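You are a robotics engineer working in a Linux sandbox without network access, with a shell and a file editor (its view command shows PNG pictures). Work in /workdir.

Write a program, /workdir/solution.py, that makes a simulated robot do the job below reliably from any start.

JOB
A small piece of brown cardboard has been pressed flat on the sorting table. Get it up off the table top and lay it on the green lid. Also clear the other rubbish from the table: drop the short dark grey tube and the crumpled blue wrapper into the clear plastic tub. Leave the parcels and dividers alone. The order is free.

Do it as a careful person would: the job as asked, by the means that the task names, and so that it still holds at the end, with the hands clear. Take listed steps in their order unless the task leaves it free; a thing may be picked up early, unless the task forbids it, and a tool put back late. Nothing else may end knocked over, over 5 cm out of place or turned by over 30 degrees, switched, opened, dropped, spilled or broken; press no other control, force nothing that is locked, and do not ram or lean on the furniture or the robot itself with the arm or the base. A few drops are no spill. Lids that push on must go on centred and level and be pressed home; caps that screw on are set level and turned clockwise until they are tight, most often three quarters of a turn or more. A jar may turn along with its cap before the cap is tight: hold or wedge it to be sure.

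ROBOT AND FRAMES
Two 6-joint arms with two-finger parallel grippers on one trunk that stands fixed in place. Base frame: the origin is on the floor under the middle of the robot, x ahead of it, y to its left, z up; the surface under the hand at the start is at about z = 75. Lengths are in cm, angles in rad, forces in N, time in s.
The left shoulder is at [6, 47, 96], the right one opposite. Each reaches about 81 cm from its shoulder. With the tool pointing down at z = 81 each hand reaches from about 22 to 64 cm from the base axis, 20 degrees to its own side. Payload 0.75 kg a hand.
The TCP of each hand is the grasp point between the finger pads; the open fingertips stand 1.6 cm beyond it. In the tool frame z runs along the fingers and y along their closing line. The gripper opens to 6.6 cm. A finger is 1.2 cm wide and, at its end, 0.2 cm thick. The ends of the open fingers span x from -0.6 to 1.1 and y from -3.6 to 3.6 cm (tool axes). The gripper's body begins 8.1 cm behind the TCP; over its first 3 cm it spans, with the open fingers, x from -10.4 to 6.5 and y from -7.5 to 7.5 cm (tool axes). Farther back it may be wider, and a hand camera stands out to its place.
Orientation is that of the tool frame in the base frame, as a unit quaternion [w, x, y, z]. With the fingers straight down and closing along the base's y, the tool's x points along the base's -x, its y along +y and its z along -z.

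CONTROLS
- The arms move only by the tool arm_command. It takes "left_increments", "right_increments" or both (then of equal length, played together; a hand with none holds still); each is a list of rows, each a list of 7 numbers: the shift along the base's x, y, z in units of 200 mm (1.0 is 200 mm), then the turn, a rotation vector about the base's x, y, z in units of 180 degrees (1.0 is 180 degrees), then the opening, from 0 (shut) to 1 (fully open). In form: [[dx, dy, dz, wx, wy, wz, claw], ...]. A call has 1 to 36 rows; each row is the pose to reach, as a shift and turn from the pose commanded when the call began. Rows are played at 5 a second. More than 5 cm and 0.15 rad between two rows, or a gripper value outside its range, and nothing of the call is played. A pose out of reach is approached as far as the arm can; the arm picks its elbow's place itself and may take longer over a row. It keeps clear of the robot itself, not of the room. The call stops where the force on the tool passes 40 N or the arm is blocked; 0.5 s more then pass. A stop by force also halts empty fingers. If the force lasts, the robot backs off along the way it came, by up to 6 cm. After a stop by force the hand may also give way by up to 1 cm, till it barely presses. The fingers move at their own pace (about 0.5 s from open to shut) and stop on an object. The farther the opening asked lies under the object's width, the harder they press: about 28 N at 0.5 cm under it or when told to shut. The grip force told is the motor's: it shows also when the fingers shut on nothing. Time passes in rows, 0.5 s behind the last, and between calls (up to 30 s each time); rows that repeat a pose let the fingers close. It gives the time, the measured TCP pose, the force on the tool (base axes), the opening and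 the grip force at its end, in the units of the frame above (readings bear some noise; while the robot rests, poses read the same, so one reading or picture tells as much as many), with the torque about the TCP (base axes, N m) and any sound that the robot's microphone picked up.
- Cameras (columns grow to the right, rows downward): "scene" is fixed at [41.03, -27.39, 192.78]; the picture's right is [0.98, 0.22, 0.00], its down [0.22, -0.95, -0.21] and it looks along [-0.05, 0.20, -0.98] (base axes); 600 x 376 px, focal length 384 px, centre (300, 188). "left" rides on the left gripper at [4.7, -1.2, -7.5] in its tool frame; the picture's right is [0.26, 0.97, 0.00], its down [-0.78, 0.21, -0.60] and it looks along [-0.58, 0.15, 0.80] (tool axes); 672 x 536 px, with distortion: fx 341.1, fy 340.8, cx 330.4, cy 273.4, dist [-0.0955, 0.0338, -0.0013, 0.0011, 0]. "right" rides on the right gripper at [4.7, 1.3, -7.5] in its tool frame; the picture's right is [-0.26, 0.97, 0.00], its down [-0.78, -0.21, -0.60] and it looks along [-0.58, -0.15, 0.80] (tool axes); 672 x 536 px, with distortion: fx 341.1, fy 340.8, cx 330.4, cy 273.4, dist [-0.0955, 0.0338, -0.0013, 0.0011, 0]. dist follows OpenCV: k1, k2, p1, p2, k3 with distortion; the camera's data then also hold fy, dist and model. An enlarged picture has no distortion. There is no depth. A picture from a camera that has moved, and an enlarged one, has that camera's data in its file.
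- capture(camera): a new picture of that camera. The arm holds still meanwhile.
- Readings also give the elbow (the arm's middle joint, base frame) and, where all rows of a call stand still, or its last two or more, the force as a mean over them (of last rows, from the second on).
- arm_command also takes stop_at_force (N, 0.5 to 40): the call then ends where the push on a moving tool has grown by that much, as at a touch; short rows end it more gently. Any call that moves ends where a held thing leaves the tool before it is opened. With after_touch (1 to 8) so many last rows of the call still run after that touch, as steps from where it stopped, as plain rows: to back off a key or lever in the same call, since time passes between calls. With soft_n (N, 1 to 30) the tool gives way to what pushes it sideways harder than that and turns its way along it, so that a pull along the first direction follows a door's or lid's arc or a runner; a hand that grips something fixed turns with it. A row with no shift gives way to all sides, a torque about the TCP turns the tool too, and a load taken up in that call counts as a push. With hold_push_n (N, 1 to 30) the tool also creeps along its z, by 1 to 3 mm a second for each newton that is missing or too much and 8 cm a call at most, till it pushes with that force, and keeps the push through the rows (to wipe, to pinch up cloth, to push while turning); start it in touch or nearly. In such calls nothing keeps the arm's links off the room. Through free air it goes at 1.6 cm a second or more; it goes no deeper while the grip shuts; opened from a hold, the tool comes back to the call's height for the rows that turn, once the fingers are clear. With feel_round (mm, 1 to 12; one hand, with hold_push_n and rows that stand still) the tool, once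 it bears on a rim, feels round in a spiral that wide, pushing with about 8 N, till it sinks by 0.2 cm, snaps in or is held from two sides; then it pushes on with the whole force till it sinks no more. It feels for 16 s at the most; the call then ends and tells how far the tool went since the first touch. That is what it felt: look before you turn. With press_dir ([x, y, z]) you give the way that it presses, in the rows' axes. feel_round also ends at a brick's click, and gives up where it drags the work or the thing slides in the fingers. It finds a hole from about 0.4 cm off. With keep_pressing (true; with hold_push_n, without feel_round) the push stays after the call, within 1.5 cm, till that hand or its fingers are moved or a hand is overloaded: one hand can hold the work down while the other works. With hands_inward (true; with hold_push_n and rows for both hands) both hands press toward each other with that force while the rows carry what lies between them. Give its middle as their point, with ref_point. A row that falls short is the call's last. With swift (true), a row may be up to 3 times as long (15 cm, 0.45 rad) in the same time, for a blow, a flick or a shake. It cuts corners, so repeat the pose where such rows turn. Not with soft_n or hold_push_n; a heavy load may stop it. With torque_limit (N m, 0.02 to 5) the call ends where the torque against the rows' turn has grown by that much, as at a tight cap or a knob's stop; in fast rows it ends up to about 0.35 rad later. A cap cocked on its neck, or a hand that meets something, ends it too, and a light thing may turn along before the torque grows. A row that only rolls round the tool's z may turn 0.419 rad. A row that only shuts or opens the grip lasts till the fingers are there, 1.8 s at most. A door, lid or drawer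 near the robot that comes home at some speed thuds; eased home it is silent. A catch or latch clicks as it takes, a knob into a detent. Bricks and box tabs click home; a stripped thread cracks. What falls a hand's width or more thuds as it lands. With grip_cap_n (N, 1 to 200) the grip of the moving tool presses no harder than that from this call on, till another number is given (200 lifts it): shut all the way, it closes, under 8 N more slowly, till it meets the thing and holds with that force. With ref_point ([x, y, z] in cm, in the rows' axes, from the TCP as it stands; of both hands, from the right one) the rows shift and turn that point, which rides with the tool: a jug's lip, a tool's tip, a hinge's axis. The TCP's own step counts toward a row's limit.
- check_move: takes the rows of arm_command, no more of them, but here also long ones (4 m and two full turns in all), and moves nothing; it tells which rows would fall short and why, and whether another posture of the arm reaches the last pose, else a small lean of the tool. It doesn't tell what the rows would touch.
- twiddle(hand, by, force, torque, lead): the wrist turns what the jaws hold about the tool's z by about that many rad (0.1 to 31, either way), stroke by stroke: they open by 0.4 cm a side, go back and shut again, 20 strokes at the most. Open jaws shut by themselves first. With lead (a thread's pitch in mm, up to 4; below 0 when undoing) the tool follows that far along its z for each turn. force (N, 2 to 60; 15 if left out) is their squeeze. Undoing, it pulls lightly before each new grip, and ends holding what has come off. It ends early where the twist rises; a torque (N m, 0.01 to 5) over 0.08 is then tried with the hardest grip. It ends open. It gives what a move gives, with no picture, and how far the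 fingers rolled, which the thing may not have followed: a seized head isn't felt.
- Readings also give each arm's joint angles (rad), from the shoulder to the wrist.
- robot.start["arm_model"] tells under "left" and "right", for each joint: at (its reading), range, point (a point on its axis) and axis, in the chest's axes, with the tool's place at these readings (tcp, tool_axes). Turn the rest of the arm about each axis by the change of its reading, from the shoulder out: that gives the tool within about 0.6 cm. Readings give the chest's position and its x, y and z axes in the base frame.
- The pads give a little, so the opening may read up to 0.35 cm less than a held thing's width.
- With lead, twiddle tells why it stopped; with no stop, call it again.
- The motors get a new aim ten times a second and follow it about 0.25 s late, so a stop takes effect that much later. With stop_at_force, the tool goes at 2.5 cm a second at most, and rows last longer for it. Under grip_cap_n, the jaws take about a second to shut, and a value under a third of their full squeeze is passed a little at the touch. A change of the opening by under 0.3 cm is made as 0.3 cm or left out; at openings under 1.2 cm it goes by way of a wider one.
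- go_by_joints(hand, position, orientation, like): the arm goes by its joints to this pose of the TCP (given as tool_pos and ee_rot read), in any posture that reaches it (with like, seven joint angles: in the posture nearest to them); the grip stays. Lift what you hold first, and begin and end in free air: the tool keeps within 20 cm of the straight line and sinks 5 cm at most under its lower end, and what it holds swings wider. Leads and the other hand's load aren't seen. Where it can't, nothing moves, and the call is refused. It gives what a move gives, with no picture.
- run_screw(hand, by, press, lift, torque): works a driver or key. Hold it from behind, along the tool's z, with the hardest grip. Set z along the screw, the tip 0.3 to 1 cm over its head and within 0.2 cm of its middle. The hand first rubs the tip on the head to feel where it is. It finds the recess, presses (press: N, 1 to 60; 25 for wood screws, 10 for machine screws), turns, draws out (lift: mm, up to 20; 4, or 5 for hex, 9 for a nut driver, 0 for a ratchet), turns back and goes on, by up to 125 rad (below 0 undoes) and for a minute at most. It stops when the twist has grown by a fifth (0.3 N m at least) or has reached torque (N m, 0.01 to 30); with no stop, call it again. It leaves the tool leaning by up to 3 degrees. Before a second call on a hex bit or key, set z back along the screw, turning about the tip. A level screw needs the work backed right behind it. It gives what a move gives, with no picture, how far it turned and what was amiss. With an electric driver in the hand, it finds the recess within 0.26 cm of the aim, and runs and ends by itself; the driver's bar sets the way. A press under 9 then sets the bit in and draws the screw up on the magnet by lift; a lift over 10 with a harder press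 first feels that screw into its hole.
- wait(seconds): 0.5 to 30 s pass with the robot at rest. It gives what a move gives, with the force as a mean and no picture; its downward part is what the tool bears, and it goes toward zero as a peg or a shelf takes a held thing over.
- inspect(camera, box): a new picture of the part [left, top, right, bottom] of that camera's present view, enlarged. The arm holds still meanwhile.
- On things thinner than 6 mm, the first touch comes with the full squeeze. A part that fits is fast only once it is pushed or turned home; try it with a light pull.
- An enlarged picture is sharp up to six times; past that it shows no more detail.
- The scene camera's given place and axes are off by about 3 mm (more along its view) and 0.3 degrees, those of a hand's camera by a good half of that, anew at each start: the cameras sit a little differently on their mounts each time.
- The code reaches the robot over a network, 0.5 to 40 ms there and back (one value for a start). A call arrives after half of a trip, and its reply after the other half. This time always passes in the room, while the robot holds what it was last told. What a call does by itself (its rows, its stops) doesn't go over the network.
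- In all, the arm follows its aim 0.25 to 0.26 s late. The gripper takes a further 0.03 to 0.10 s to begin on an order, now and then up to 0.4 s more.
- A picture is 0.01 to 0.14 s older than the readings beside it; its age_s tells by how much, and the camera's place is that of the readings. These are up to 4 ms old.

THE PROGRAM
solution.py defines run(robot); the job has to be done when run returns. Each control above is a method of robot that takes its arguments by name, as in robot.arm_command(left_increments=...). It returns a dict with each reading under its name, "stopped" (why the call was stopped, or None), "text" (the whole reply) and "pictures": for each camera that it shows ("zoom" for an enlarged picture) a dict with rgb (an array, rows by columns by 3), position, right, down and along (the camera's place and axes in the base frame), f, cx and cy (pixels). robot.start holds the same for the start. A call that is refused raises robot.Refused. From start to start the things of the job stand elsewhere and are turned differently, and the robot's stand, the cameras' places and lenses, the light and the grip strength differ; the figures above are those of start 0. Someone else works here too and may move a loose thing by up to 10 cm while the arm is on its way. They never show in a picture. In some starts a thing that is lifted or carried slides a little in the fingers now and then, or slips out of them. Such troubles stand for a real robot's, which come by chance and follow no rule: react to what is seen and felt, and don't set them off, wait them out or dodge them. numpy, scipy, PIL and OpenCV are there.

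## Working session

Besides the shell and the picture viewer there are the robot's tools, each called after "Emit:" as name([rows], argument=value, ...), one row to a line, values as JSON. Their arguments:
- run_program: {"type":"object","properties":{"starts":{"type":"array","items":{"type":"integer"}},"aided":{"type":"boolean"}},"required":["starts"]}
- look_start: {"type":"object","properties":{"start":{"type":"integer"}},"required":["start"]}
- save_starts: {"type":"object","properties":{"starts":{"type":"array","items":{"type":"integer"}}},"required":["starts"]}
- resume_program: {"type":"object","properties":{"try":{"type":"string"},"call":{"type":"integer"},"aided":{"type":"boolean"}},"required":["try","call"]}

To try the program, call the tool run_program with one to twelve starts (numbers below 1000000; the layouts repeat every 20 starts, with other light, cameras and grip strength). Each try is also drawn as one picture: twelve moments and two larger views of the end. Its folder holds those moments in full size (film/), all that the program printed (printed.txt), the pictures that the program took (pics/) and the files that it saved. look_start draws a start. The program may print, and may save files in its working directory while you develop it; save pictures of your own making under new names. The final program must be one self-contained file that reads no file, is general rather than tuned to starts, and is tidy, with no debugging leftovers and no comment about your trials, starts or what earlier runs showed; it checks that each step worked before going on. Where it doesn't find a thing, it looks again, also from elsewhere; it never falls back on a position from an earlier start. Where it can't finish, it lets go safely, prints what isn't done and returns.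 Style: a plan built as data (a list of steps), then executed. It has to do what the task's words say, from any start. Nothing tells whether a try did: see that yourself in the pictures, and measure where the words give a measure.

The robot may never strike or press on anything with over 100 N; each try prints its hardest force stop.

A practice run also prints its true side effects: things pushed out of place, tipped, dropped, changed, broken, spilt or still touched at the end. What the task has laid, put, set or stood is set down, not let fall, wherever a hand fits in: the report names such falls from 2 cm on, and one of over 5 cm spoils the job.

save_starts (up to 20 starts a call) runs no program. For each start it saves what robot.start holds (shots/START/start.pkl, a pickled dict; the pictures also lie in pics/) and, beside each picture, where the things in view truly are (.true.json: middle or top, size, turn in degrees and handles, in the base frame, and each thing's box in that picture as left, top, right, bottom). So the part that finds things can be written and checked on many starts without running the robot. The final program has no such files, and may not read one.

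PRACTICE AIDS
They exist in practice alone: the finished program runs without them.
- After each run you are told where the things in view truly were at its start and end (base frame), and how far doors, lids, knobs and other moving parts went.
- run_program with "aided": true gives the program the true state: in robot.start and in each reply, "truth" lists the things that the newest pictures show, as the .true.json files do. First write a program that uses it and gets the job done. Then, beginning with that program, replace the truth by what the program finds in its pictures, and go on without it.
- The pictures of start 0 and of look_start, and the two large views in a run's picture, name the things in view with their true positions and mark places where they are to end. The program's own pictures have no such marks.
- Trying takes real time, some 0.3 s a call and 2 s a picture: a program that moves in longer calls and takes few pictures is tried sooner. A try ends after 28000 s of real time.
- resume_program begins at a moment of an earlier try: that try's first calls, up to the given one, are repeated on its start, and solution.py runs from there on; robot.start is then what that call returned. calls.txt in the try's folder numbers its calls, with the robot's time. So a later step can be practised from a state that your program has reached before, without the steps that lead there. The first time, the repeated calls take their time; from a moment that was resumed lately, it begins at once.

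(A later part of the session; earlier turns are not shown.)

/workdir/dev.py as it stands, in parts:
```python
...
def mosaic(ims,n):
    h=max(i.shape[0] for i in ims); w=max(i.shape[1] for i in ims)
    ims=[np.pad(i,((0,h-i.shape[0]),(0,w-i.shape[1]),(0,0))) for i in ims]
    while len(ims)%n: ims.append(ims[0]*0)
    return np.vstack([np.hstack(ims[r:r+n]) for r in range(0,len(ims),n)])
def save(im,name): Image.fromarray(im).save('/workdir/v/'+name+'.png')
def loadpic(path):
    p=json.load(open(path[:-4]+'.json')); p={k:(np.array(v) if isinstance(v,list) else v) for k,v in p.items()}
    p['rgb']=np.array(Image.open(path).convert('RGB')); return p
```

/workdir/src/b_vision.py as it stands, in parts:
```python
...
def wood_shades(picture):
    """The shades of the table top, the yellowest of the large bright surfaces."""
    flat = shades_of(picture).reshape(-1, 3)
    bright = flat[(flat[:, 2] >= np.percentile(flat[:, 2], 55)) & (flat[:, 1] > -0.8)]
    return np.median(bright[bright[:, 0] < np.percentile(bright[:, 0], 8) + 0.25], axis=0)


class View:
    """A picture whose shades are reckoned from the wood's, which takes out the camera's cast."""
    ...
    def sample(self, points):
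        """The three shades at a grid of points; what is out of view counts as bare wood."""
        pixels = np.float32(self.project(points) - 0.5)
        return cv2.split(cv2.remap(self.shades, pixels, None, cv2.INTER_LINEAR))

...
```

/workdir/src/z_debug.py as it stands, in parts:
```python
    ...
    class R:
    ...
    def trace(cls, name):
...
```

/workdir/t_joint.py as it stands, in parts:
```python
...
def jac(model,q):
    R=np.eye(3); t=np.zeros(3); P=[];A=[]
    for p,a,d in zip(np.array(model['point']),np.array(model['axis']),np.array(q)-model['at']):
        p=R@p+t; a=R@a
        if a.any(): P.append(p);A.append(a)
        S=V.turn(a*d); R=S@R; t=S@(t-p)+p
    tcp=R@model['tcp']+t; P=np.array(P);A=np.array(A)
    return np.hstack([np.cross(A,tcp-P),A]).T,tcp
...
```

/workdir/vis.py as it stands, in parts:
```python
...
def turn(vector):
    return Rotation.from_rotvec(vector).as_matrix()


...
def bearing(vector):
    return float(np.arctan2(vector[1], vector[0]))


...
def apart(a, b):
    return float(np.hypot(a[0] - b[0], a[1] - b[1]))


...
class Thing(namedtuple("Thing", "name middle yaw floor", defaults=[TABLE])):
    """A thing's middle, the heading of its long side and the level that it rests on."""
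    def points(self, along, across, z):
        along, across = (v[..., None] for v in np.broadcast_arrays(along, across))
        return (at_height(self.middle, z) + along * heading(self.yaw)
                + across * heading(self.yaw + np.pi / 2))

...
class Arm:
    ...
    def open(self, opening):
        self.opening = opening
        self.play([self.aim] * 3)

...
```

View /workdir/v/joint.png

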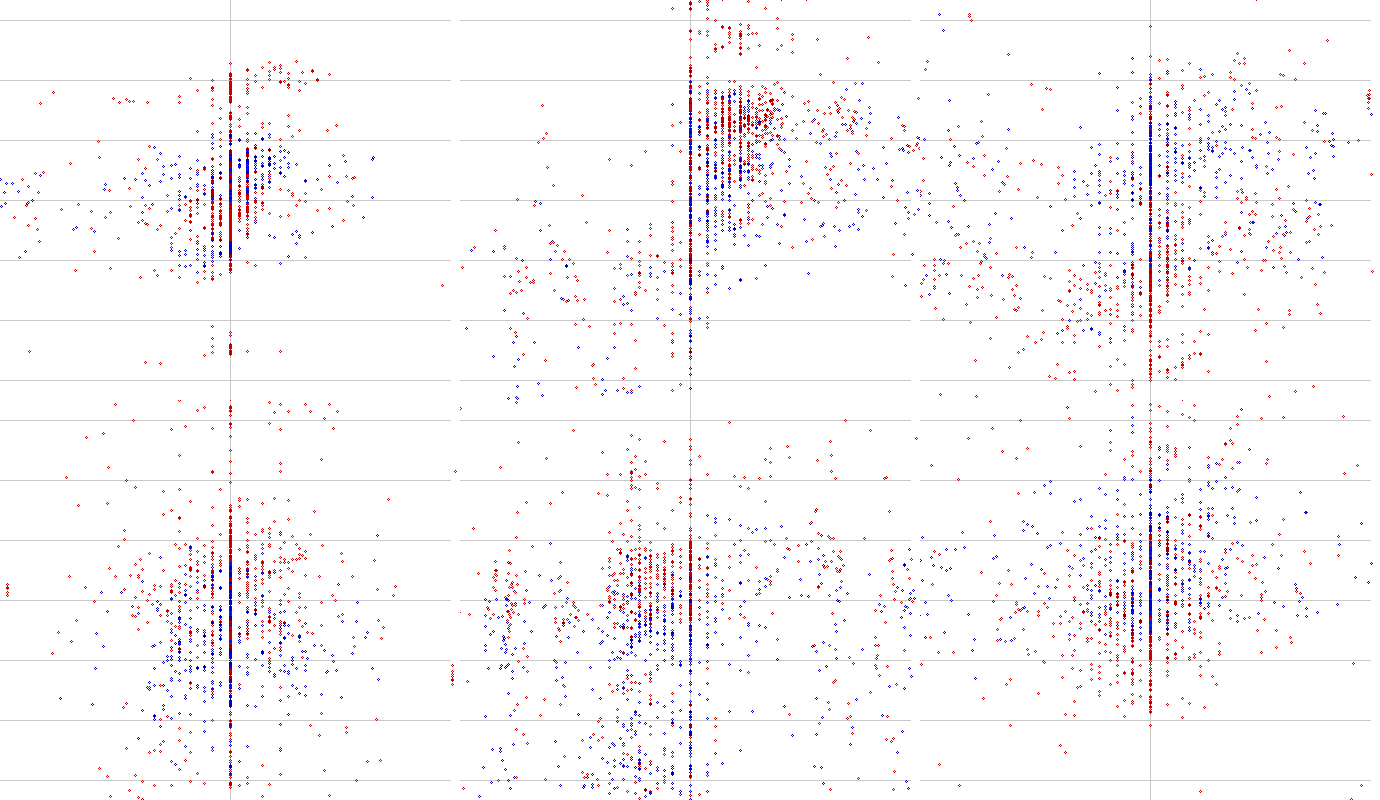

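```bash
cd /workdir && cat > t_skew.py <<'E'
from dev import *
import vis as V,re,sys,glob
np.set_printoptions(precision=1,suppress=True,linewidth=220)
for f in sorted(glob.glob(f'runs/{sys.argv[1]}_start*')):
    M,D=pickle.load(open(f+'/moves.pkl','rb')); D={d['n']:d for d in D}; n=None
    for l in open(f+'/trace.txt'):
        m=re.match(r'\s+(\d+) [\d.]+ [lr] ',l)
        if m: n=int(m[1])
        m=re.search(r'grasp (\w+) .*skew \[(.*?)\]',l)
        if m and m[1]=='left':
            s=np.array(m[2].split(),float); p,A=D[n]['pose']; sw=V.bearing(p-[6,47,0])
            print(f[-8:],'yaw %4.0f swing %3.0f r %2.0f'%(np.degrees(V.bearing(-A[:,0])),np.degrees(sw),V.apart(p,[6,47])),'base',s[:2],'arm',(V.turn(-V.UP*sw)@s)[:2],'tool',(A.T@s)[:2])
E
python3 t_skew.py 009
```

```text
_start23 yaw   28 swing -37 r 41 base [-1.9  4.3] arm [-4.1  2.3] tool [-0.4  4.6]
_start23 yaw  -52 swing -62 r 44 base [-0.4  4.5] arm [-4.2  1.8] tool [3.9 2.4]
_start24 yaw -150 swing -39 r 41 base [0.7 1.4] arm [-0.4  1.5] tool [ 1.3 -0.9]
_start24 yaw  -74 swing -52 r 37 base [0.6 0.7] arm [-0.2  0.9] tool [0.5 0.8]
_start25 yaw   21 swing -32 r 46 base [-4.2  0.9] arm [-4.  -1.4] tool [3.6 2.2]
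_start25 yaw  -79 swing -58 r 54 base [-1.7  2.5] arm [-3.1 -0.1] tool [ 2.8 -1.2]
_start27 yaw   31 swing -47 r 48 base [1.4 0.3] arm [0.7 1.2] tool [-1.3 -0.4]
_start27 yaw -121 swing -64 r 51 base [0.8 1.3] arm [-0.8  1.3] tool [1.5 0. ]
_start28 yaw   27 swing -42 r 37 base [-0.5  2. ] arm [-1.7  1.2] tool [-0.5  2. ]
_start28 yaw  -83 swing -48 r 47 base [0.5 2.4] arm [-1.4  1.9] tool [2.3 0.8]
_start29 yaw   35 swing -42 r 51 base [-3.2  2.7] arm [-4.2 -0.1] tool [1.  4.1]
_start29 yaw  -68 swing -62 r 51 base [-1.8  4.1] arm [-4.5  0.3] tool [ 4.5 -0.1]
_start30 yaw   35 swing -28 r 42 base [ 1.  -1.5] arm [ 1.6 -0.9] tool [ 0.1 -1.8]
_start30 yaw  -58 swing -55 r 48 base [ 0.  -1.6] arm [ 1.3 -0.8] tool [-1.3 -0.8]
_start31 yaw   31 swing -37 r 40 base [ 0.3 -2.4] arm [ 1.7 -1.7] tool [ 0.9 -2.2]
_start31 yaw  171 swing -46 r 47 base [ 0.2 -1.3] arm [ 1.  -0.8] tool [0.4 1.3]
_start32 yaw   31 swing -37 r 40 base [ 1.2 -4.8] arm [ 3.9 -3.1] tool [ 1.5 -4.7]
_start32 yaw  -81 swing -53 r 49 base [-0.1 -3.9] arm [ 3.1 -2.4] tool [-3.8 -0.7]
_start33 yaw   31 swing -56 r 38 base [ 2.8 -4.4] arm [ 5.2 -0.1] tool [-0.1 -5.2]
_start33 yaw  178 swing -53 r 55 base [ 2.1 -3.6] arm [ 4.1 -0.5] tool [2.1 3.5]
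_start34 yaw   34 swing -40 r 40 base [ 8.6 -4.3] arm [9.4 2.2] tool [-4.8 -8.4]
_start34 yaw -119 swing -67 r 52 base [ 5.5 -6.2] arm [7.9 2.5] tool [-2.8  7.8]
_start35 yaw  -67 swing -68 r 52 base [ 1.9 -2.2] arm [2.8 1. ] tool [-2.8  0.9]
```

```bash
cd /workdir && cat > t_off.py <<'E'
from dev import *
from t_joint import jac
import vis as V,re,sys,glob
np.set_printoptions(precision=1,suppress=True,linewidth=220,floatmode='fixed',sign=' ')
E0=[];E1=[]
for f in sorted(glob.glob(f'runs/{sys.argv[1]}_start*')):
    M,D=pickle.load(open(f+'/moves.pkl','rb')); D={d['n']:d for d in D}; n=None; step=None
    for l in open(f+'/trace.txt'):
        m=re.match(r'\s+(\d+) [\d.]+ [lr] ',l)
        if m: n=int(m[1])
        w=l.split()
        if len(w)==3 and l[0]!=' ': step,name=w[:2]
        m=re.search(r'grasp (\w+) .*skew \[(.*?)\]',l)
        if m:
            side=m[1]; s=np.radians(np.array(m[2].split(),float)); J,_=jac(M[side],D[n]['r'][side+'_joint angles'])
            dq=np.linalg.solve(J,np.r_[0,0,0,s])
        if step and step.startswith('carry') and 'inspect' in l:
            m=re.search({'tube':'sp','wrapper':'cr','cardboard':'ca'}[name]+r'\[(.*?)\]',l)
            if not m or name=='wrapper': continue
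            t=np.array(m[1].split(','),float); p,A=D[n]['pose']; J,_=jac(M[side],D[n]['r'][side+'_joint angles']); e=J@dq
            loc=np.array([.4,0,.75 if name=='tube' else 1.4]); R=V.turn(-V.UP*V.bearing(p-[6,47 if side=='left' else -47,0]))
            e0=R@(t-p-A@loc); e1=R@(t-p-e[:3]-V.turn(e[3:])@A@loc); E0.append(e0);E1.append(e1)
            print(f[-2:],name[:4],'dq',np.degrees(dq),'r %.0f lean %2.0f'%(V.apart(p,[6,47 if side=='left' else -47]),np.degrees(np.arccos(-A[2,2]))),'raw',e0,'model',e1)
print(np.std(E0,0)*10,np.std(E1,0)*10)
E
python3 t_off.py 009
```

```text
23 tube dq [-2.0  1.1 -2.0  5.5  3.2 -5.7] r 43 lean  4 raw [-0.4  0.5  0.0] model [-0.1  0.8 -0.0]
23 tube dq [-2.0  1.1 -2.0  5.5  3.2 -5.7] r 66 lean 43 raw [-0.1  1.1 -0.4] model [ 0.1 -0.2  0.1]
23 tube dq [-2.0  1.1 -2.0  5.5  3.2 -5.7] r 66 lean 43 raw [-0.1  1.1 -0.4] model [ 0.0 -0.2  0.2]
23 tube dq [-2.0  1.1 -2.0  5.5  3.2 -5.7] r 69 lean 51 raw [ 0.0  1.3 -0.5] model [ 0.1 -0.3  0.2]
23 tube dq [-2.0  1.1 -2.0  5.5  3.2 -5.7] r 69 lean 51 raw [-0.0  1.3 -0.5] model [ 0.0 -0.3  0.1]
23 tube dq [-2.0  1.1 -2.0  5.5  3.2 -5.7] r 66 lean 42 raw [-0.2  1.1 -0.5] model [-0.0 -0.1  0.1]
23 card dq [-1.3 -0.7  1.4  3.7 -2.0 -3.5] r 46 lean  3 raw [-0.1  0.5  0.0] model [-0.1  0.3  0.1]
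23 card dq [-0.9 -0.7  1.3  2.7 -1.7 -2.3] r 52 lean  3 raw [ 0.2  0.3  0.1] model [ 0.2  0.2  0.1]
23 card dq [-0.9 -0.7  1.3  2.7 -1.7 -2.3] r 54 lean  2 raw [ 0.4  0.3 -0.1] model [ 0.4  0.2 -0.1]
24 tube dq [-0.2  0.7 -1.3  0.5  2.1 -0.5] r 41 lean  1 raw [-0.2  0.4 -0.1] model [-0.1  0.4 -0.2]
24 tube dq [-0.2  0.7 -1.3  0.5  2.1 -0.5] r 57 lean 16 raw [ 0.0  0.3 -0.2] model [ 0.2  0.3 -0.0]
24 card dq [-1.6  0.3 -0.6  4.3  1.1 -5.0] r 33 lean  2 raw [ 0.1 -0.5 -0.0] model [ 0.2 -0.6 -0.0]
24 card dq [-1.6  0.3 -0.6  4.3  1.1 -5.0] r 53 lean  2 raw [ 0.3 -0.4  0.1] model [ 0.5 -0.4  0.1]
25 tube dq [-1.9 -0.2  1.1  7.1 -1.1 -6.8] r 47 lean  8 raw [ 0.1 -0.3  0.1] model [ 0.2  0.4  0.2]
25 tube dq [-1.9 -0.2  1.1  7.1 -1.1 -6.8] r 62 lean 32 raw [-0.1  0.0  0.2] model [ 0.1 -0.2  0.6]
25 card dq [-3.1  1.2 -2.3  8.9  3.6 -9.1] r 43 lean  7 raw [-0.3 -0.5 -0.3] model [ 0.2 -0.4 -0.0]
25 card dq [-3.1  1.2 -2.3  8.9  3.6 -9.1] r 54 lean  6 raw [ 0.1 -0.4 -0.2] model [ 0.6 -0.2  0.1]
27 tube dq [ 0.3  0.7 -1.3 -0.8  1.8  0.7] r 48 lean  1 raw [-0.3 -0.0 -0.2] model [-0.2 -0.1 -0.2]
27 tube dq [ 0.3  0.7 -1.3 -0.8  1.8  0.7] r 65 lean 40 raw [-0.2  0.2 -0.6] model [-0.2  0.4 -0.3]
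27 card dq [ 0.8 -0.4  0.8 -2.2 -1.2  2.3] r 42 lean  3 raw [ 0.3  0.4  0.1] model [ 0.3  0.5  0.1]
27 card dq [ 0.8 -0.4  0.8 -2.2 -1.2  2.3] r 54 lean  4 raw [ 0.0  0.4  0.0] model [-0.1  0.5  0.0]
28 tube dq [-0.9  0.5 -1.0  2.6  1.6 -2.8] r 37 lean  2 raw [-0.2  0.1  0.1] model [-0.1  0.3  0.0]
28 tube dq [-0.9  0.5 -1.0  2.6  1.6 -2.8] r 55 lean  9 raw [-0.2  0.2  0.1] model [-0.1  0.2  0.1]
28 card dq [-0.5  0.1 -0.2  1.4  0.2 -1.3] r 45 lean  1 raw [ 0.8  0.5  0.0] model [ 0.9  0.5  0.0]
28 card dq [-0.5  0.1 -0.2  1.4  0.2 -1.3] r 54 lean  1 raw [ 0.4  0.7  0.0] model [ 0.4  0.7  0.0]
29 tube dq [-1.7 -0.1  0.1  4.8 -0.2 -4.0] r 52 lean  4 raw [-0.2 -0.1  0.0] model [-0.1  0.1  0.1]
29 tube dq [-1.7 -0.1  0.1  4.8 -0.2 -4.0] r 72 lean 58 raw [-0.3  1.2  0.1] model [-0.3 -0.3  0.1]
29 card dq [ 2.0  0.2 -0.2 -3.9  0.5  5.3] r 27 lean 10 raw [-0.2 -0.2 -0.2] model [-0.1 -0.0 -0.2]
29 card dq [ 2.0  0.2 -0.2 -3.9  0.5  5.3] r 47 lean  9 raw [-0.3 -0.2 -0.2] model [-0.2 -0.4 -0.2]
30 tube dq [ 0.8 -0.4  0.8 -2.1 -1.3  2.2] r 43 lean  2 raw [-0.0 -0.3 -0.1] model [-0.0 -0.5 -0.0]
30 tube dq [ 0.8 -0.4  0.8 -2.1 -1.3  2.2] r 65 lean 39 raw [-0.1 -0.3 -0.1] model [-0.1  0.1 -0.2]
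30 card dq [ 0.2 -0.5  0.9 -0.4 -1.4  0.5] r 36 lean  4 raw [ 0.3  0.3  0.0] model [ 0.3  0.3  0.0]
30 card dq [ 0.2 -0.5  0.9 -0.4 -1.4  0.5] r 54 lean  3 raw [ 0.2  0.2 -0.0] model [ 0.0  0.2 -0.0]
31 tube dq [ 0.9 -0.7  1.4 -2.7 -2.8  2.7] r 41 lean 11 raw [ 0.2 -0.3 -0.3] model [ 0.1 -0.6 -0.1]
31 tube dq [ 0.9 -0.7  1.4 -2.7 -2.8  2.7] r 58 lean 22 raw [ 0.1 -0.4 -0.2] model [-0.2 -0.3 -0.3]
31 card dq [ 0.4  0.0 -0.0 -1.0  0.1  1.3] r 28 lean  2 raw [ 0.1  0.1  0.0] model [ 0.1  0.2  0.0]
31 card dq [ 0.4  0.0 -0.0 -1.0  0.1  1.3] r 53 lean  2 raw [ 0.0  0.7 -0.2] model [ 0.1  0.7 -0.2]
32 tube dq [ 2.0 -1.4  2.7 -5.5 -4.3  5.8] r 48 lean  6 raw [ 0.2 -0.7 -0.3] model [-0.1 -1.0  0.1]
32 tube dq [ 2.0 -1.4  2.7 -5.5 -4.3  5.8] r 67 lean 44 raw [-0.1 -1.1  0.2] model [-0.3  0.1 -0.5]
32 card dq [ 2.1 -0.8  1.6 -5.8 -2.5  6.3] r 40 lean  5 raw [ 0.4  0.4 -0.3] model [ 0.5  0.7 -0.2]
32 card dq [ 2.1 -0.8  1.6 -5.8 -2.5  6.3] r 55 lean  5 raw [ 0.3  1.1 -0.4] model [ 0.0  1.2 -0.4]
33 tube dq [ 2.7 -0.0  0.1 -7.3 -0.1  7.9] r 42 lean  6 raw [-0.0 -0.2 -0.3] model [ 0.2 -0.7 -0.0]
33 tube dq [ 2.7 -0.0  0.1 -7.3 -0.1  7.9] r 59 lean 20 raw [-0.3 -0.4 -0.5] model [-0.2  0.1 -0.3]
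33 card dq [ 0.6 -0.3  0.7 -1.9 -0.9  1.7] r 49 lean  2 raw [ 0.4  0.5  0.1] model [ 0.4  0.5  0.1]
33 card dq [ 0.6 -0.3  0.7 -1.9 -0.9  1.7] r 50 lean  2 raw [ 0.1  0.4  0.0] model [ 0.0  0.4  0.0]
34 tube dq [  4.7   1.1  -2.0 -13.1   3.2  13.7] r 43 lean 10 raw [-0.2 -0.1 -0.6] model [ 0.6 -0.8  0.0]
34 tube dq [  4.7   1.1  -2.0 -13.1   3.2  13.7] r 67 lean 49 raw [-0.1 -1.8 -1.4] model [ 0.2  2.2 -0.2]
34 card dq [-1.8 -0.4  0.7  5.1 -1.2 -5.9] r 33 lean  3 raw [-0.1  0.1 -0.1] model [-0.1 -0.1  0.0]
34 card dq [-1.8 -0.4  0.7  5.1 -1.2 -5.9] r 54 lean  3 raw [-0.1 -0.0  0.0] model [-0.2 -0.0  0.1]
35 card dq [-0.5  0.5 -1.0  1.4  1.7 -1.6] r 35 lean  0 raw [-0.1 -0.1  0.2] model [-0.1 -0.1  0.2]
35 card dq [-0.5  0.5 -1.0  1.4  1.7 -1.6] r 49 lean  1 raw [-0.0 -0.2 -0.0] model [ 0.1 -0.2 -0.0]
[ 2.4  6.0  2.7] [ 2.5  5.3  1.8]
```

```bash
cd /workdir && sed -n 1,40p runs/009_start35/trace.txt | cut -c1-150; ls runs/009_start35/pics | grep left.png | head -5; python3 - <<'E'
from dev import *
import glob, vis as V
fs=sorted(glob.glob('runs/009_start35/pics/*left.png'))[:4]
ps=[loadpic(f) for f in fs]
w=V.wood_shades(ps[0])
for p in ps:
    v=V.View(p,w); t=V.Thing('tube',np.array([38,12,75.8]),np.radians(30))
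    print(V.wood_shades(p),[float(np.median(c)) for c in v.sample(t.points(np.linspace(-2,2,10),np.linspace(-.3,.3,3)[:,None],76))])
save(mosaic([p['rgb'] for p in ps],2),'t35')
E
```

```text
survey tube tub
    1 6.6 l 30 [24.18, 62.31, 106.62] F [8.6, 6.3, 5.1] g 6.6 0.2 
    2 11.3 r 21 [24.41, -62.18, 106.21] F [10.0, -6.9, 3.7] g 6.6 0.1 
    3 capture scene ca[27.1,-19.0,75.2]58/0 st[55.4,-41.7,75.8]-108/0 sp[38.0,12.0,75.8]-60/90 pl[52.4,11.5,81.2]-125/0 cr[26.9,-1.5,77.2]-74/0
      find cardboard 52.0 [ 27.78 -18.75  75.4 ] 64.0
      find tube 52.0 [38.28 11.66 75.85] -153.2
      find wrapper 52.0 [27.54 -0.78 77.25] 115.1
      find lid 52.0 [ 56.42 -41.02  76.7 ] 162.3
      find tub 52.0 [52.74 11.75 87.5 ] 144.6
    4 inspect scene ca[27.1,-19.0,75.2]58/0 st[55.4,-41.7,75.8]-108/0 sp[38.0,12.0,75.8]-60/90 pl[52.4,11.5,81.2]-125/0 cr[26.9,-1.5,77.2]-74/0
      find tub 4.0 [52.81 11.71 87.5 ] 144.8
    5 inspect scene ca[27.1,-19.0,75.2]58/0 st[55.4,-41.7,75.8]-108/0 sp[38.0,12.0,75.8]-60/90 pl[52.4,11.5,81.2]-125/0 cr[26.9,-1.5,77.2]-74/0
      find tube 4.0 [38.55 12.2  75.85] -152.8
line_up tube tub
    6 19.0 l 26 [37.08, 11.91, 96.39] F [-8.3, 17.1, -4.3] g 6.6 0.0 
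    7 19.8 l 1 [37.24, 11.64, 94.9] F [2.8, -3.6, 6.7] g 6.6 0.1 
    8 20.5 l 1 [37.19, 11.69, 94.25] F [1.4, -3.7, 7.1] g 6.6 0.1 
    9 capture left ca[27.1,-19.0,75.2]58/0 st[55.4,-41.7,75.8]-108/0 sp[38.0,12.0,75.8]-60/90 pl[52.4,11.5,81.2]-125/0 cr[26.9,-1.5,77.2]-74/0
      find tube 5.5 None
SETBACK it is not where it was seen
recover
    10 21.8 l 3 [37.14, 11.99, 96.31] F [-1.5, 4.2, -8.9] g 6.6 0.0 
    11 27.5 l 26 [24.14, 62.27, 106.64] F [9.1, 6.2, 4.8] g 6.6 0.1 
survey tube tub
    12 capture scene ca[27.1,-19.0,75.2]58/0 st[55.4,-41.7,75.8]-108/0 sp[38.0,12.0,75.8]-60/90 pl[52.4,11.5,81.2]-125/0 cr[26.9,-1.5,77.2]-74/0
      find cardboard 52.0 [ 27.76 -18.78  75.4 ] 67.0
      find tube 52.0 [38.31 11.68 75.85] -153.4
      find wrapper 52.0 [27.54 -0.77 77.25] 114.2
      find lid 52.0 [ 56.42 -40.98  76.7 ] 162.1
      find tub 52.0 [52.76 11.74 87.5 ] 144.8
    13 inspect scene ca[27.1,-19.0,75.2]58/0 st[55.4,-41.7,75.8]-108/0 sp[38.0,12.0,75.8]-60/90 pl[52.4,11.5,81.2]-125/0 cr[26.9,-1.5,77.2]-74/0
      find tub 4.0 [52.81 11.7  87.5 ] 145.1
    14 inspect scene ca[27.1,-19.0,75.2]58/0 st[55.4,-41.7,75.8]-108/0 sp[38.0,12.0,75.8]-60/90 pl[52.4,11.5,81.2]-125/0 cr[26.9,-1.5,77.2]-74/0
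      find tube 4.0 [38.51 12.2  75.85] -152.1
line_up tube tub
    15 35.1 l 26 [36.91, 11.99, 96.31] F [-8.3, 18.6, -3.8] g 6.6 0.1 
    16 35.8 l 1 [37.06, 11.71, 94.98] F [2.5, -3.9, 7.0] g 6.6 0.0 
    17 36.6 l 1 [37.16, 11.59, 94.1] F [1.0, -1.7, 5.4] g 6.6 0.0 
    18 capture left ca[27.1,-19.0,75.2]58/0 st[55.4,-41.7,75.8]-108/0 sp[38.0,12.0,75.8]-60/90 pl[52.4,11.5,81.2]-125/0 cr[26.9,-1.5,77.2]-74/0
      find tube 5.5 None
000_left.png
011_left.png
022_left.png
033_left.png
044_left.png
[-0.6579504  -0.16685534  4.6984854 ] [0.5365678668022156, 0.10874757170677185, -0.8034622073173523]
[-0.6748947  -0.16810417  4.681061  ] [0.0, 0.0, 0.0]
[-0.671226   -0.16730022  4.7122984 ] [0.0, 0.0, 0.0]
[-0.68220246 -0.16931677  4.5996356 ] [0.0, 0.0, 0.0]
```

View /workdir/v/t35.png

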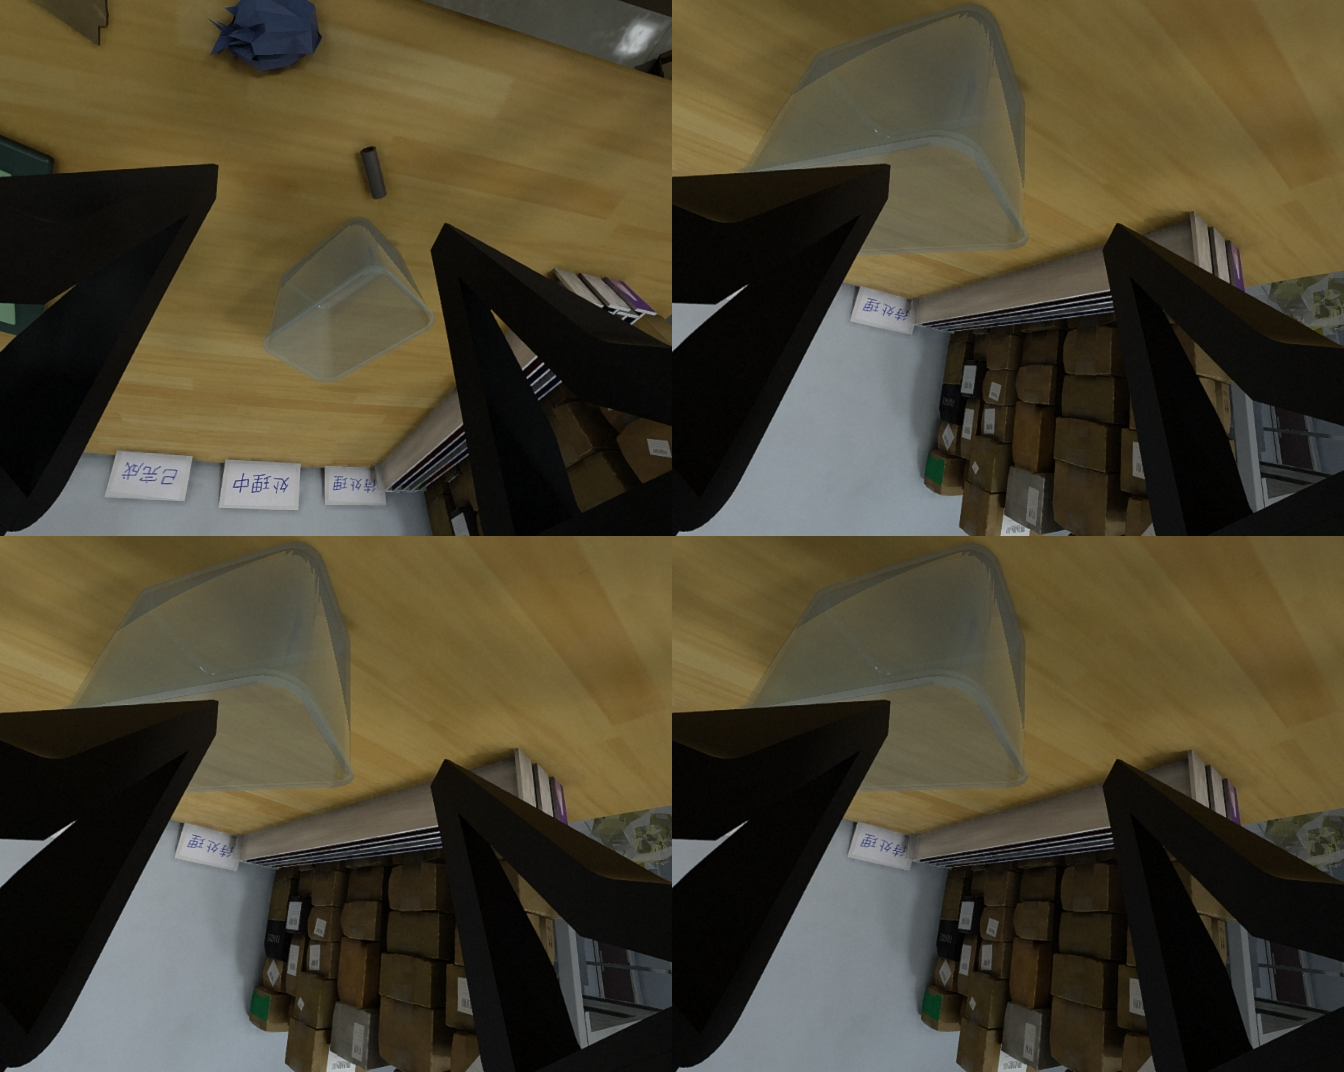

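```bash
cd /workdir && awk '/^take cardboard/{p=1} p' runs/009_start23/trace.txt | grep -v "find \(lid\|tube\|wrapper\|tub\) " | sed 's/ pl\[.*//' | cut -c1-170 | head -112
```

```text
take cardboard lid
    203 201.3 r 6 [38.45, -13.01, 76.56] F [-10.5, -7.9, 4.9] g 4.98 2.5 
    204 202.3 r 2 [38.47, -13.01, 76.56] F [-8.9, -8.1, 5.5] g 4.98 2.5 
    205 204.0 r 6 [37.96, -13.95, 78.43] F [8.3, 9.4, -7.7] g 4.98 2.6 
    206 204.7 r 1 [37.94, -14.12, 78.89] F [-2.1, -1.5, -8.3] g 4.98 2.1 
    207 205.4 r 1 [38.29, -13.73, 79.46] F [-1.9, -1.7, -7.6] g 4.98 1.7 
carry_to_lid cardboard lid
has_moved lid
    208 inspect scene ca[37.5,-13.7,78.1]-159/1 st[62.2,-26.3,75.8]-65/0 sp[58.0,4.4,76.2]71/90
  has_moved -> False
    209 208.8 r 18 [50.9, -22.79, 80.08] F [3.6, 1.3, 0.1] g 3.11 0.0 stopped in row 12 (right hand): the held thing left the tool; the commanded pose is now the measured
SETBACK stopped in row 12 (right hand): the held thing left the tool; the commanded pose is now the measured one
recover
feel_down
    210 209.5 r 1 [50.99, -22.72, 80.09] F [5.0, 2.0, 3.0] g 1.93 0.1 
    211 210.5 r 1 [51.07, -22.69, 79.96] F [-7.5, -3.4, 3.1] g 0.0 14.4 
    212 211.2 r 1 [51.04, -22.71, 79.81] F [1.2, 0.5, 5.2] g 0.0 14.8 
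    213 212.0 r 1 [51.07, -22.72, 79.56] F [2.8, 1.8, 4.8] g 0.0 14.4 
    214 212.7 r 1 [50.98, -22.75, 79.11] F [-0.6, -0.2, 3.6] g 0.0 14.9 
    215 213.4 r 1 [50.82, -22.83, 78.87] F [5.1, 3.5, 5.1] g 0.0 14.5 
    216 214.1 r 1 [50.79, -22.86, 78.48] F [1.4, 0.6, 4.5] g 0.0 15.0 
    217 214.8 r 1 [50.76, -22.87, 78.3] F [-10.4, -7.5, 8.4] g 0.0 14.5 
    218 215.7 r 1 [50.95, -22.77, 78.29] F [-11.1, -6.6, 13.9] g 0.0 14.5 
    219 216.4 r 1 [50.97, -22.75, 78.29] F [-14.4, -9.2, 8.9] g 0.0 15.1 
  feel_down -> True
    220 219.1 r 11 [51.06, -22.69, 95.97] F [-1.9, -1.6, -9.9] g 0.0 14.9 
    221 224.0 r 22 [24.64, -62.02, 106.84] F [9.2, -6.2, 4.3] g 0.0 15.1 
survey cardboard lid
    222 capture scene ca[45.7,-17.8,76.1]-160/23 st[62.4,-26.2,75.8]-65/0 sp[58.0,4.4,76.2]71/90
      find cardboard 52.0 [ 46.28 -18.19  75.4 ] 24.5
    223 inspect scene ca[45.7,-17.8,76.1]-160/23 st[62.4,-26.2,75.8]-65/0 sp[58.0,4.4,76.2]71/90
    224 inspect scene ca[45.7,-17.8,76.1]-160/23 st[62.4,-26.2,75.8]-65/0 sp[58.0,4.4,76.2]71/90
      find cardboard 4.0 [ 46.31 -18.25  75.4 ] 24.5
make_room cardboard lid
    225 230.8 r 24 [46.71, -16.83, 95.42] F [-18.2, -14.3, -5.3] g 6.61 0.0 
    226 232.3 r 5 [46.84, -16.7, 81.98] F [3.3, 2.3, 5.0] g 6.61 0.1 
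    227 233.1 r 1 [46.58, -16.81, 81.39] F [4.2, 2.7, 5.0] g 6.61 0.0 
    228 233.8 r 1 [46.44, -16.86, 81.1] F [4.5, 2.2, 4.9] g 6.61 0.1 
    229 capture right ca[45.7,-17.8,76.1]-160/23 st[62.4,-26.2,75.8]-65/0 sp[58.0,4.4,76.2]71/90
      find cardboard 3.5 [ 46.39 -18.75  75.4 ] 24.5
    230 239.8 r 6 [46.29, -16.92, 80.87] F [-3.2, -2.3, 2.9] g 0.08 0.0 
    231 240.7 r 2 [46.29, -16.91, 80.85] F [-8.2, -7.0, 1.9] g 0.08 0.1 
    232 241.4 r 1 [46.74, -16.98, 80.18] F [5.0, 4.2, 4.8] g 0.08 0.1 
    233 242.1 r 1 [46.54, -17.24, 79.55] F [4.6, 4.0, 5.9] g 0.08 0.1 
feel_down
    234 242.8 r 1 [46.44, -17.4, 79.3] F [3.9, 3.1, 4.2] g 0.08 0.0 
    235 243.6 r 1 [46.34, -17.52, 78.85] F [-6.9, -4.6, 1.8] g 0.08 0.1 
    236 244.3 r 1 [46.21, -17.61, 78.37] F [-10.8, -8.2, 2.8] g 0.08 0.1 
    237 245.0 r 1 [46.33, -17.55, 78.23] F [-9.1, -6.1, 4.6] g 0.08 0.1 
    238 245.7 r 1 [46.34, -17.52, 77.95] F [-8.7, -7.2, 4.7] g 0.08 0.0 
    239 246.4 r 1 [46.36, -17.5, 77.9] F [-12.9, -9.9, 7.6] g 0.08 0.2 
    240 247.1 r 1 [46.47, -17.35, 77.84] F [-14.3, -11.6, 9.7] g 0.06 0.2 
    241 247.9 r 1 [46.51, -17.28, 77.82] F [-11.9, -7.7, 11.7] g 0.06 0.1 
    242 248.6 r 1 [46.52, -17.26, 77.82] F [-9.4, -7.5, 9.6] g 0.06 0.0 
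  feel_down -> True
    243 252.5 r 17 [45.66, -13.16, 76.55] F [-15.3, -18.4, 6.3] g 0.0 22.7 
survey cardboard lid
    244 255.3 r 11 [45.2, -12.51, 95.09] F [-0.8, -2.1, -8.9] g 0.0 22.6 
    245 261.0 r 26 [24.23, -61.18, 106.17] F [9.9, -6.3, 5.1] g 0.0 22.6 
    246 capture scene ca[45.7,-17.5,76.1]-160/21 st[62.4,-26.2,75.8]-65/0 sp[58.0,4.4,76.2]71/90
      find cardboard 52.0 [ 46.36 -17.86  75.4 ] 24.5
    247 inspect scene ca[45.7,-17.5,76.1]-160/21 st[62.4,-26.2,75.8]-65/0 sp[58.0,4.4,76.2]71/90
    248 inspect scene ca[45.7,-17.5,76.1]-160/21 st[62.4,-26.2,75.8]-65/0 sp[58.0,4.4,76.2]71/90
      find cardboard 4.0 [ 46.33 -17.95  75.4 ] 24.5
SETBACK it has not slid into the clear
recover
survey cardboard lid
    249 capture scene ca[45.7,-17.5,76.1]-160/21 st[62.4,-26.2,75.8]-65/0 sp[58.0,4.4,76.2]71/90
      find cardboard 52.0 [ 46.38 -17.86  75.4 ] 23.0
    250 inspect scene ca[45.7,-17.5,76.1]-160/21 st[62.4,-26.2,75.8]-65/0 sp[58.0,4.4,76.2]71/90
    251 inspect scene ca[45.7,-17.5,76.1]-160/21 st[62.4,-26.2,75.8]-65/0 sp[58.0,4.4,76.2]71/90
      find cardboard 4.0 [ 46.33 -17.95  75.4 ] 24.5
make_room cardboard lid
    252 269.5 r 25 [46.28, -15.84, 94.78] F [-17.5, -14.9, -5.0] g 6.61 0.0 
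    253 271.0 r 5 [46.23, -15.77, 81.2] F [5.1, 2.9, 5.8] g 6.61 0.1 
    254 271.7 r 1 [46.07, -15.99, 80.82] F [5.5, 4.5, 4.2] g 6.61 0.0 
    255 272.4 r 1 [46.26, -16.25, 80.81] F [3.7, 3.7, 1.7] g 6.61 0.1 
    256 273.2 r 1 [46.37, -16.41, 80.77] F [3.1, 3.6, 1.7] g 6.61 0.1 
    257 capture right ca[45.7,-17.5,76.1]-160/21 st[62.4,-26.2,75.8]-65/0 sp[58.0,4.4,76.2]71/90
      find cardboard 3.5 [ 46.35 -18.44  75.4 ] 23.0
    258 278.8 r 6 [46.25, -16.67, 80.74] F [-4.8, -3.7, 0.4] g 0.0 22.5 
    259 279.8 r 2 [46.25, -16.67, 80.74] F [-5.2, -3.8, 0.3] g 0.0 22.6 
    260 280.5 r 1 [46.39, -16.32, 79.49] F [4.5, 2.0, 5.6] g 0.0 23.3 
    261 281.2 r 1 [46.11, -16.53, 78.97] F [5.4, 4.2, 4.8] g 0.0 22.5 
    262 281.9 r 1 [46.28, -16.77, 78.94] F [4.0, 4.3, 1.4] g 0.0 22.8 
    263 282.6 r 1 [46.37, -17.0, 78.93] F [5.7, 4.6, 0.3] g 0.0 22.8 
feel_down
    264 283.4 r 1 [46.32, -17.23, 78.79] F [6.9, 6.7, 2.8] g 0.0 22.7 
    265 284.1 r 1 [46.38, -17.36, 78.77] F [-0.5, -1.5, 4.0] g 0.0 22.4 
    266 284.9 r 1 [46.46, -17.22, 78.57] F [4.8, 1.3, 4.4] g 0.0 22.6 
    267 285.6 r 1 [46.56, -17.09, 78.5] F [1.7, 1.0, 6.1] g 0.0 23.2 
    268 286.3 r 1 [46.42, -17.01, 78.32] F [5.0, 2.1, 5.1] g 0.0 22.6 
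    269 287.1 r 1 [46.21, -17.09, 77.84] F [-9.8, -7.9, 2.4] g 0.0 22.9 
    270 287.8 r 1 [46.19, -17.11, 77.71] F [-10.9, -9.1, 4.6] g 0.0 22.5 
    271 288.5 r 1 [46.23, -17.04, 77.7] F [-8.8, -7.1, 9.1] g 0.0 23.0 
    272 289.2 r 1 [46.24, -17.02, 77.68] F [-7.3, -5.8, 6.0] g 0.0 22.5 
  feel_down -> True
    273 293.1 r 17 [45.4, -12.99, 76.54] F [-14.1, -17.1, 6.2] g 0.0 22.8 
survey cardboard lid
    274 295.9 r 11 [45.2, -12.2, 95.08] F [-1.9, -2.5, -9.6] g 0.0 22.6 
    275 301.6 r 26 [24.1, -60.98, 106.19] F [9.9, -6.1, 6.0] g 0.0 23.1 
    276 capture scene ca[45.6,-16.9,75.9]-160/18 st[62.4,-26.2,75.8]-65/0 sp[58.0,4.4,76.2]71/90
      find cardboard 52.0 [ 46.27 -17.29  75.4 ] 24.5
    277 inspect scene ca[45.6,-16.9,75.9]-160/18 st[62.4,-26.2,75.8]-65/0 sp[58.0,4.4,76.2]71/90
    278 inspect scene ca[45.6,-16.9,75.9]-160/18 st[62.4,-26.2,75.8]-65/0 sp[58.0,4.4,76.2]71/90
      find cardboard 4.0 [ 46.25 -17.34  75.4 ] 24.5
SETBACK it has not slid into the clear
recover
survey cardboard lid
    279 capture scene ca[45.6,-16.9,75.9]-160/18 st[62.4,-26.2,75.8]-65/0 sp[58.0,4.4,76.2]71/90
      find cardboard 52.0 [ 46.28 -17.24  75.4 ] 26.0
    280 inspect scene ca[45.6,-16.9,75.9]-160/18 st[62.4,-26.2,75.8]-65/0 sp[58.0,4.4,76.2]71/90
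```

```bash
cd /workdir && awk '/^    280 inspect/{p=1} p' runs/009_start23/trace.txt | grep -v "find \(lid\|tube\|wrapper\|tub\) " | sed 's/ sp\[.*//' | cut -c1-170 | grep -v " r 1 " | head -60; ls runs/009_start23/pics | grep right.png | tr '\n' ' '; python3 - <<'E'
from dev import *
import glob
fs=sorted(glob.glob('runs/009_start23/pics/*right.png'))
save(mosaic([loadpic(f)['rgb'] for f in (fs[7],fs[8],fs[9],fs[11])],2),'t23')
E
```

```text
    280 inspect scene ca[45.6,-16.9,75.9]-160/18 st[62.4,-26.2,75.8]-65/0
    281 inspect scene ca[45.6,-16.9,75.9]-160/18 st[62.4,-26.2,75.8]-65/0
      find cardboard 4.0 [ 46.22 -17.33  75.4 ] 24.5
make_room cardboard lid
    282 310.2 r 25 [46.21, -15.31, 94.83] F [-17.7, -15.3, -5.6] g 6.58 0.1 
    283 311.8 r 5 [45.95, -14.97, 81.51] F [4.2, 3.0, 5.1] g 6.58 0.2 
    287 capture right ca[45.6,-16.9,75.9]-160/18 st[62.4,-26.2,75.8]-65/0
      find cardboard 3.5 [ 46.19 -17.82  75.4 ] 24.5
    288 319.8 r 6 [46.24, -16.07, 80.61] F [-4.6, -2.1, 2.0] g 0.0 7.2 
    289 320.7 r 2 [46.24, -16.08, 80.6] F [-4.3, -2.6, 1.3] g 0.0 7.3 
feel_down
  feel_down -> True
    311 339.5 r 14 [45.67, -12.95, 76.91] F [-10.8, -13.0, 8.6] g 0.0 7.0 
survey cardboard lid
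    312 342.3 r 11 [45.47, -12.47, 94.79] F [-2.8, -2.2, -9.3] g 0.0 7.2 
    313 348.0 r 26 [24.17, -61.46, 105.61] F [7.4, -3.6, 0.0] g 0.0 7.5 
    314 capture scene ca[45.5,-15.3,75.2]-160/0 st[62.4,-26.2,75.8]-65/0
      find cardboard 52.0 [ 46.46 -16.71  75.4 ] 26.0
    315 inspect scene ca[45.5,-15.3,75.2]-160/0 st[62.4,-26.2,75.8]-65/0
    316 inspect scene ca[45.5,-15.3,75.2]-160/0 st[62.4,-26.2,75.8]-65/0
      find cardboard 4.0 [ 46.15 -15.94  75.4 ] 24.5
SETBACK it has not slid into the clear
recover
survey cardboard lid
    317 capture scene ca[45.5,-15.3,75.2]-160/0 st[62.4,-26.2,75.8]-65/0
      find cardboard 52.0 [ 46.5  -16.64  75.4 ] 27.0
    318 inspect scene ca[45.5,-15.3,75.2]-160/0 st[62.4,-26.2,75.8]-65/0
    319 inspect scene ca[45.5,-15.3,75.2]-160/0 st[62.4,-26.2,75.8]-65/0
      find cardboard 4.0 [ 46.16 -15.95  75.4 ] 26.0
make_room cardboard lid
    320 356.7 r 26 [46.05, -14.27, 94.48] F [-18.6, -16.0, -5.3] g 6.61 0.0 
    321 358.3 r 5 [46.2, -14.12, 80.98] F [4.4, 3.7, 5.3] g 6.61 0.2 
    328 capture right ca[45.5,-15.3,75.2]-160/0 st[62.4,-26.2,75.8]-65/0
      find cardboard 3.5 [ 45.73 -16.09  75.4 ] 24.5
    329 368.9 r 6 [46.18, -14.6, 80.81] F [5.5, 4.9, -4.3] g 0.0 3.2 
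    330 369.8 r 2 [46.19, -14.6, 80.83] F [5.1, 4.3, -2.9] g 0.0 2.8 
    331 370.7 r 2 [45.52, -14.23, 79.2] F [4.6, 3.9, 5.4] g 0.0 3.3 
feel_down
  feel_down -> True
    346 383.5 r 11 [45.17, -12.37, 76.94] F [-12.8, -16.6, 7.3] g 0.0 3.3 
survey cardboard lid
    347 386.2 r 11 [44.83, -11.89, 94.95] F [-1.9, -1.9, -9.2] g 0.0 3.0 
    348 392.1 r 27 [24.01, -61.4, 105.82] F [9.3, -6.1, 4.5] g 0.0 3.3 
    349 capture scene ca[44.7,-12.9,75.2]-160/0 st[62.4,-26.2,75.8]-65/0
      find cardboard 52.0 [ 45.36 -13.54  75.4 ] 24.5
    350 inspect scene ca[44.7,-12.9,75.2]-160/0 st[62.4,-26.2,75.8]-65/0
    351 inspect scene ca[44.7,-12.9,75.2]-160/0 st[62.4,-26.2,75.8]-65/0
      find cardboard 4.0 [ 45.36 -13.63  75.4 ] 26.0
line_up cardboard lid
    352 399.3 r 26 [45.49, -13.08, 94.92] F [-18.3, -17.3, -5.4] g 6.61 0.1 
    360 capture right ca[44.7,-12.9,75.2]-160/0 st[62.4,-26.2,75.8]-65/0
      find cardboard 5.5 [ 45.08 -14.4   75.4 ] 24.5
    361 405.9 r 4 [45.27, -13.65, 86.15] F [3.4, 0.6, 5.8] g 6.61 0.1 
    368 capture right ca[44.7,-12.9,75.2]-160/0 st[62.4,-26.2,75.8]-65/0
      find cardboard 3.0 [ 44.96 -14.05  75.4 ] 24.5
    369 411.7 r 4 [45.06, -13.4, 78.31] F [4.9, 3.2, 5.3] g 6.61 0.0 
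    372 capture right ca[44.7,-12.9,75.2]-160/0 st[62.4,-26.2,75.8]-65/0
      find cardboard 3.0 [ 44.88 -13.74  75.4 ] 25.5
  grasp right [0.  0.  0.  0.  6.6 4.9] skew [2.48 0.76 0.  ] offset [-0.52  0.01  0.  ]
straddle cardboard lid
000_right.png 191_right.png 195_right.png 198_right.png 208_right.png 212_right.png 215_right.png 219_right.png 229_right.png 258_right.png 288_right.png 320_right.png 363_right.png 397_right.png 405_right.png 410_right.png 415_right.png 425_right.png 
```

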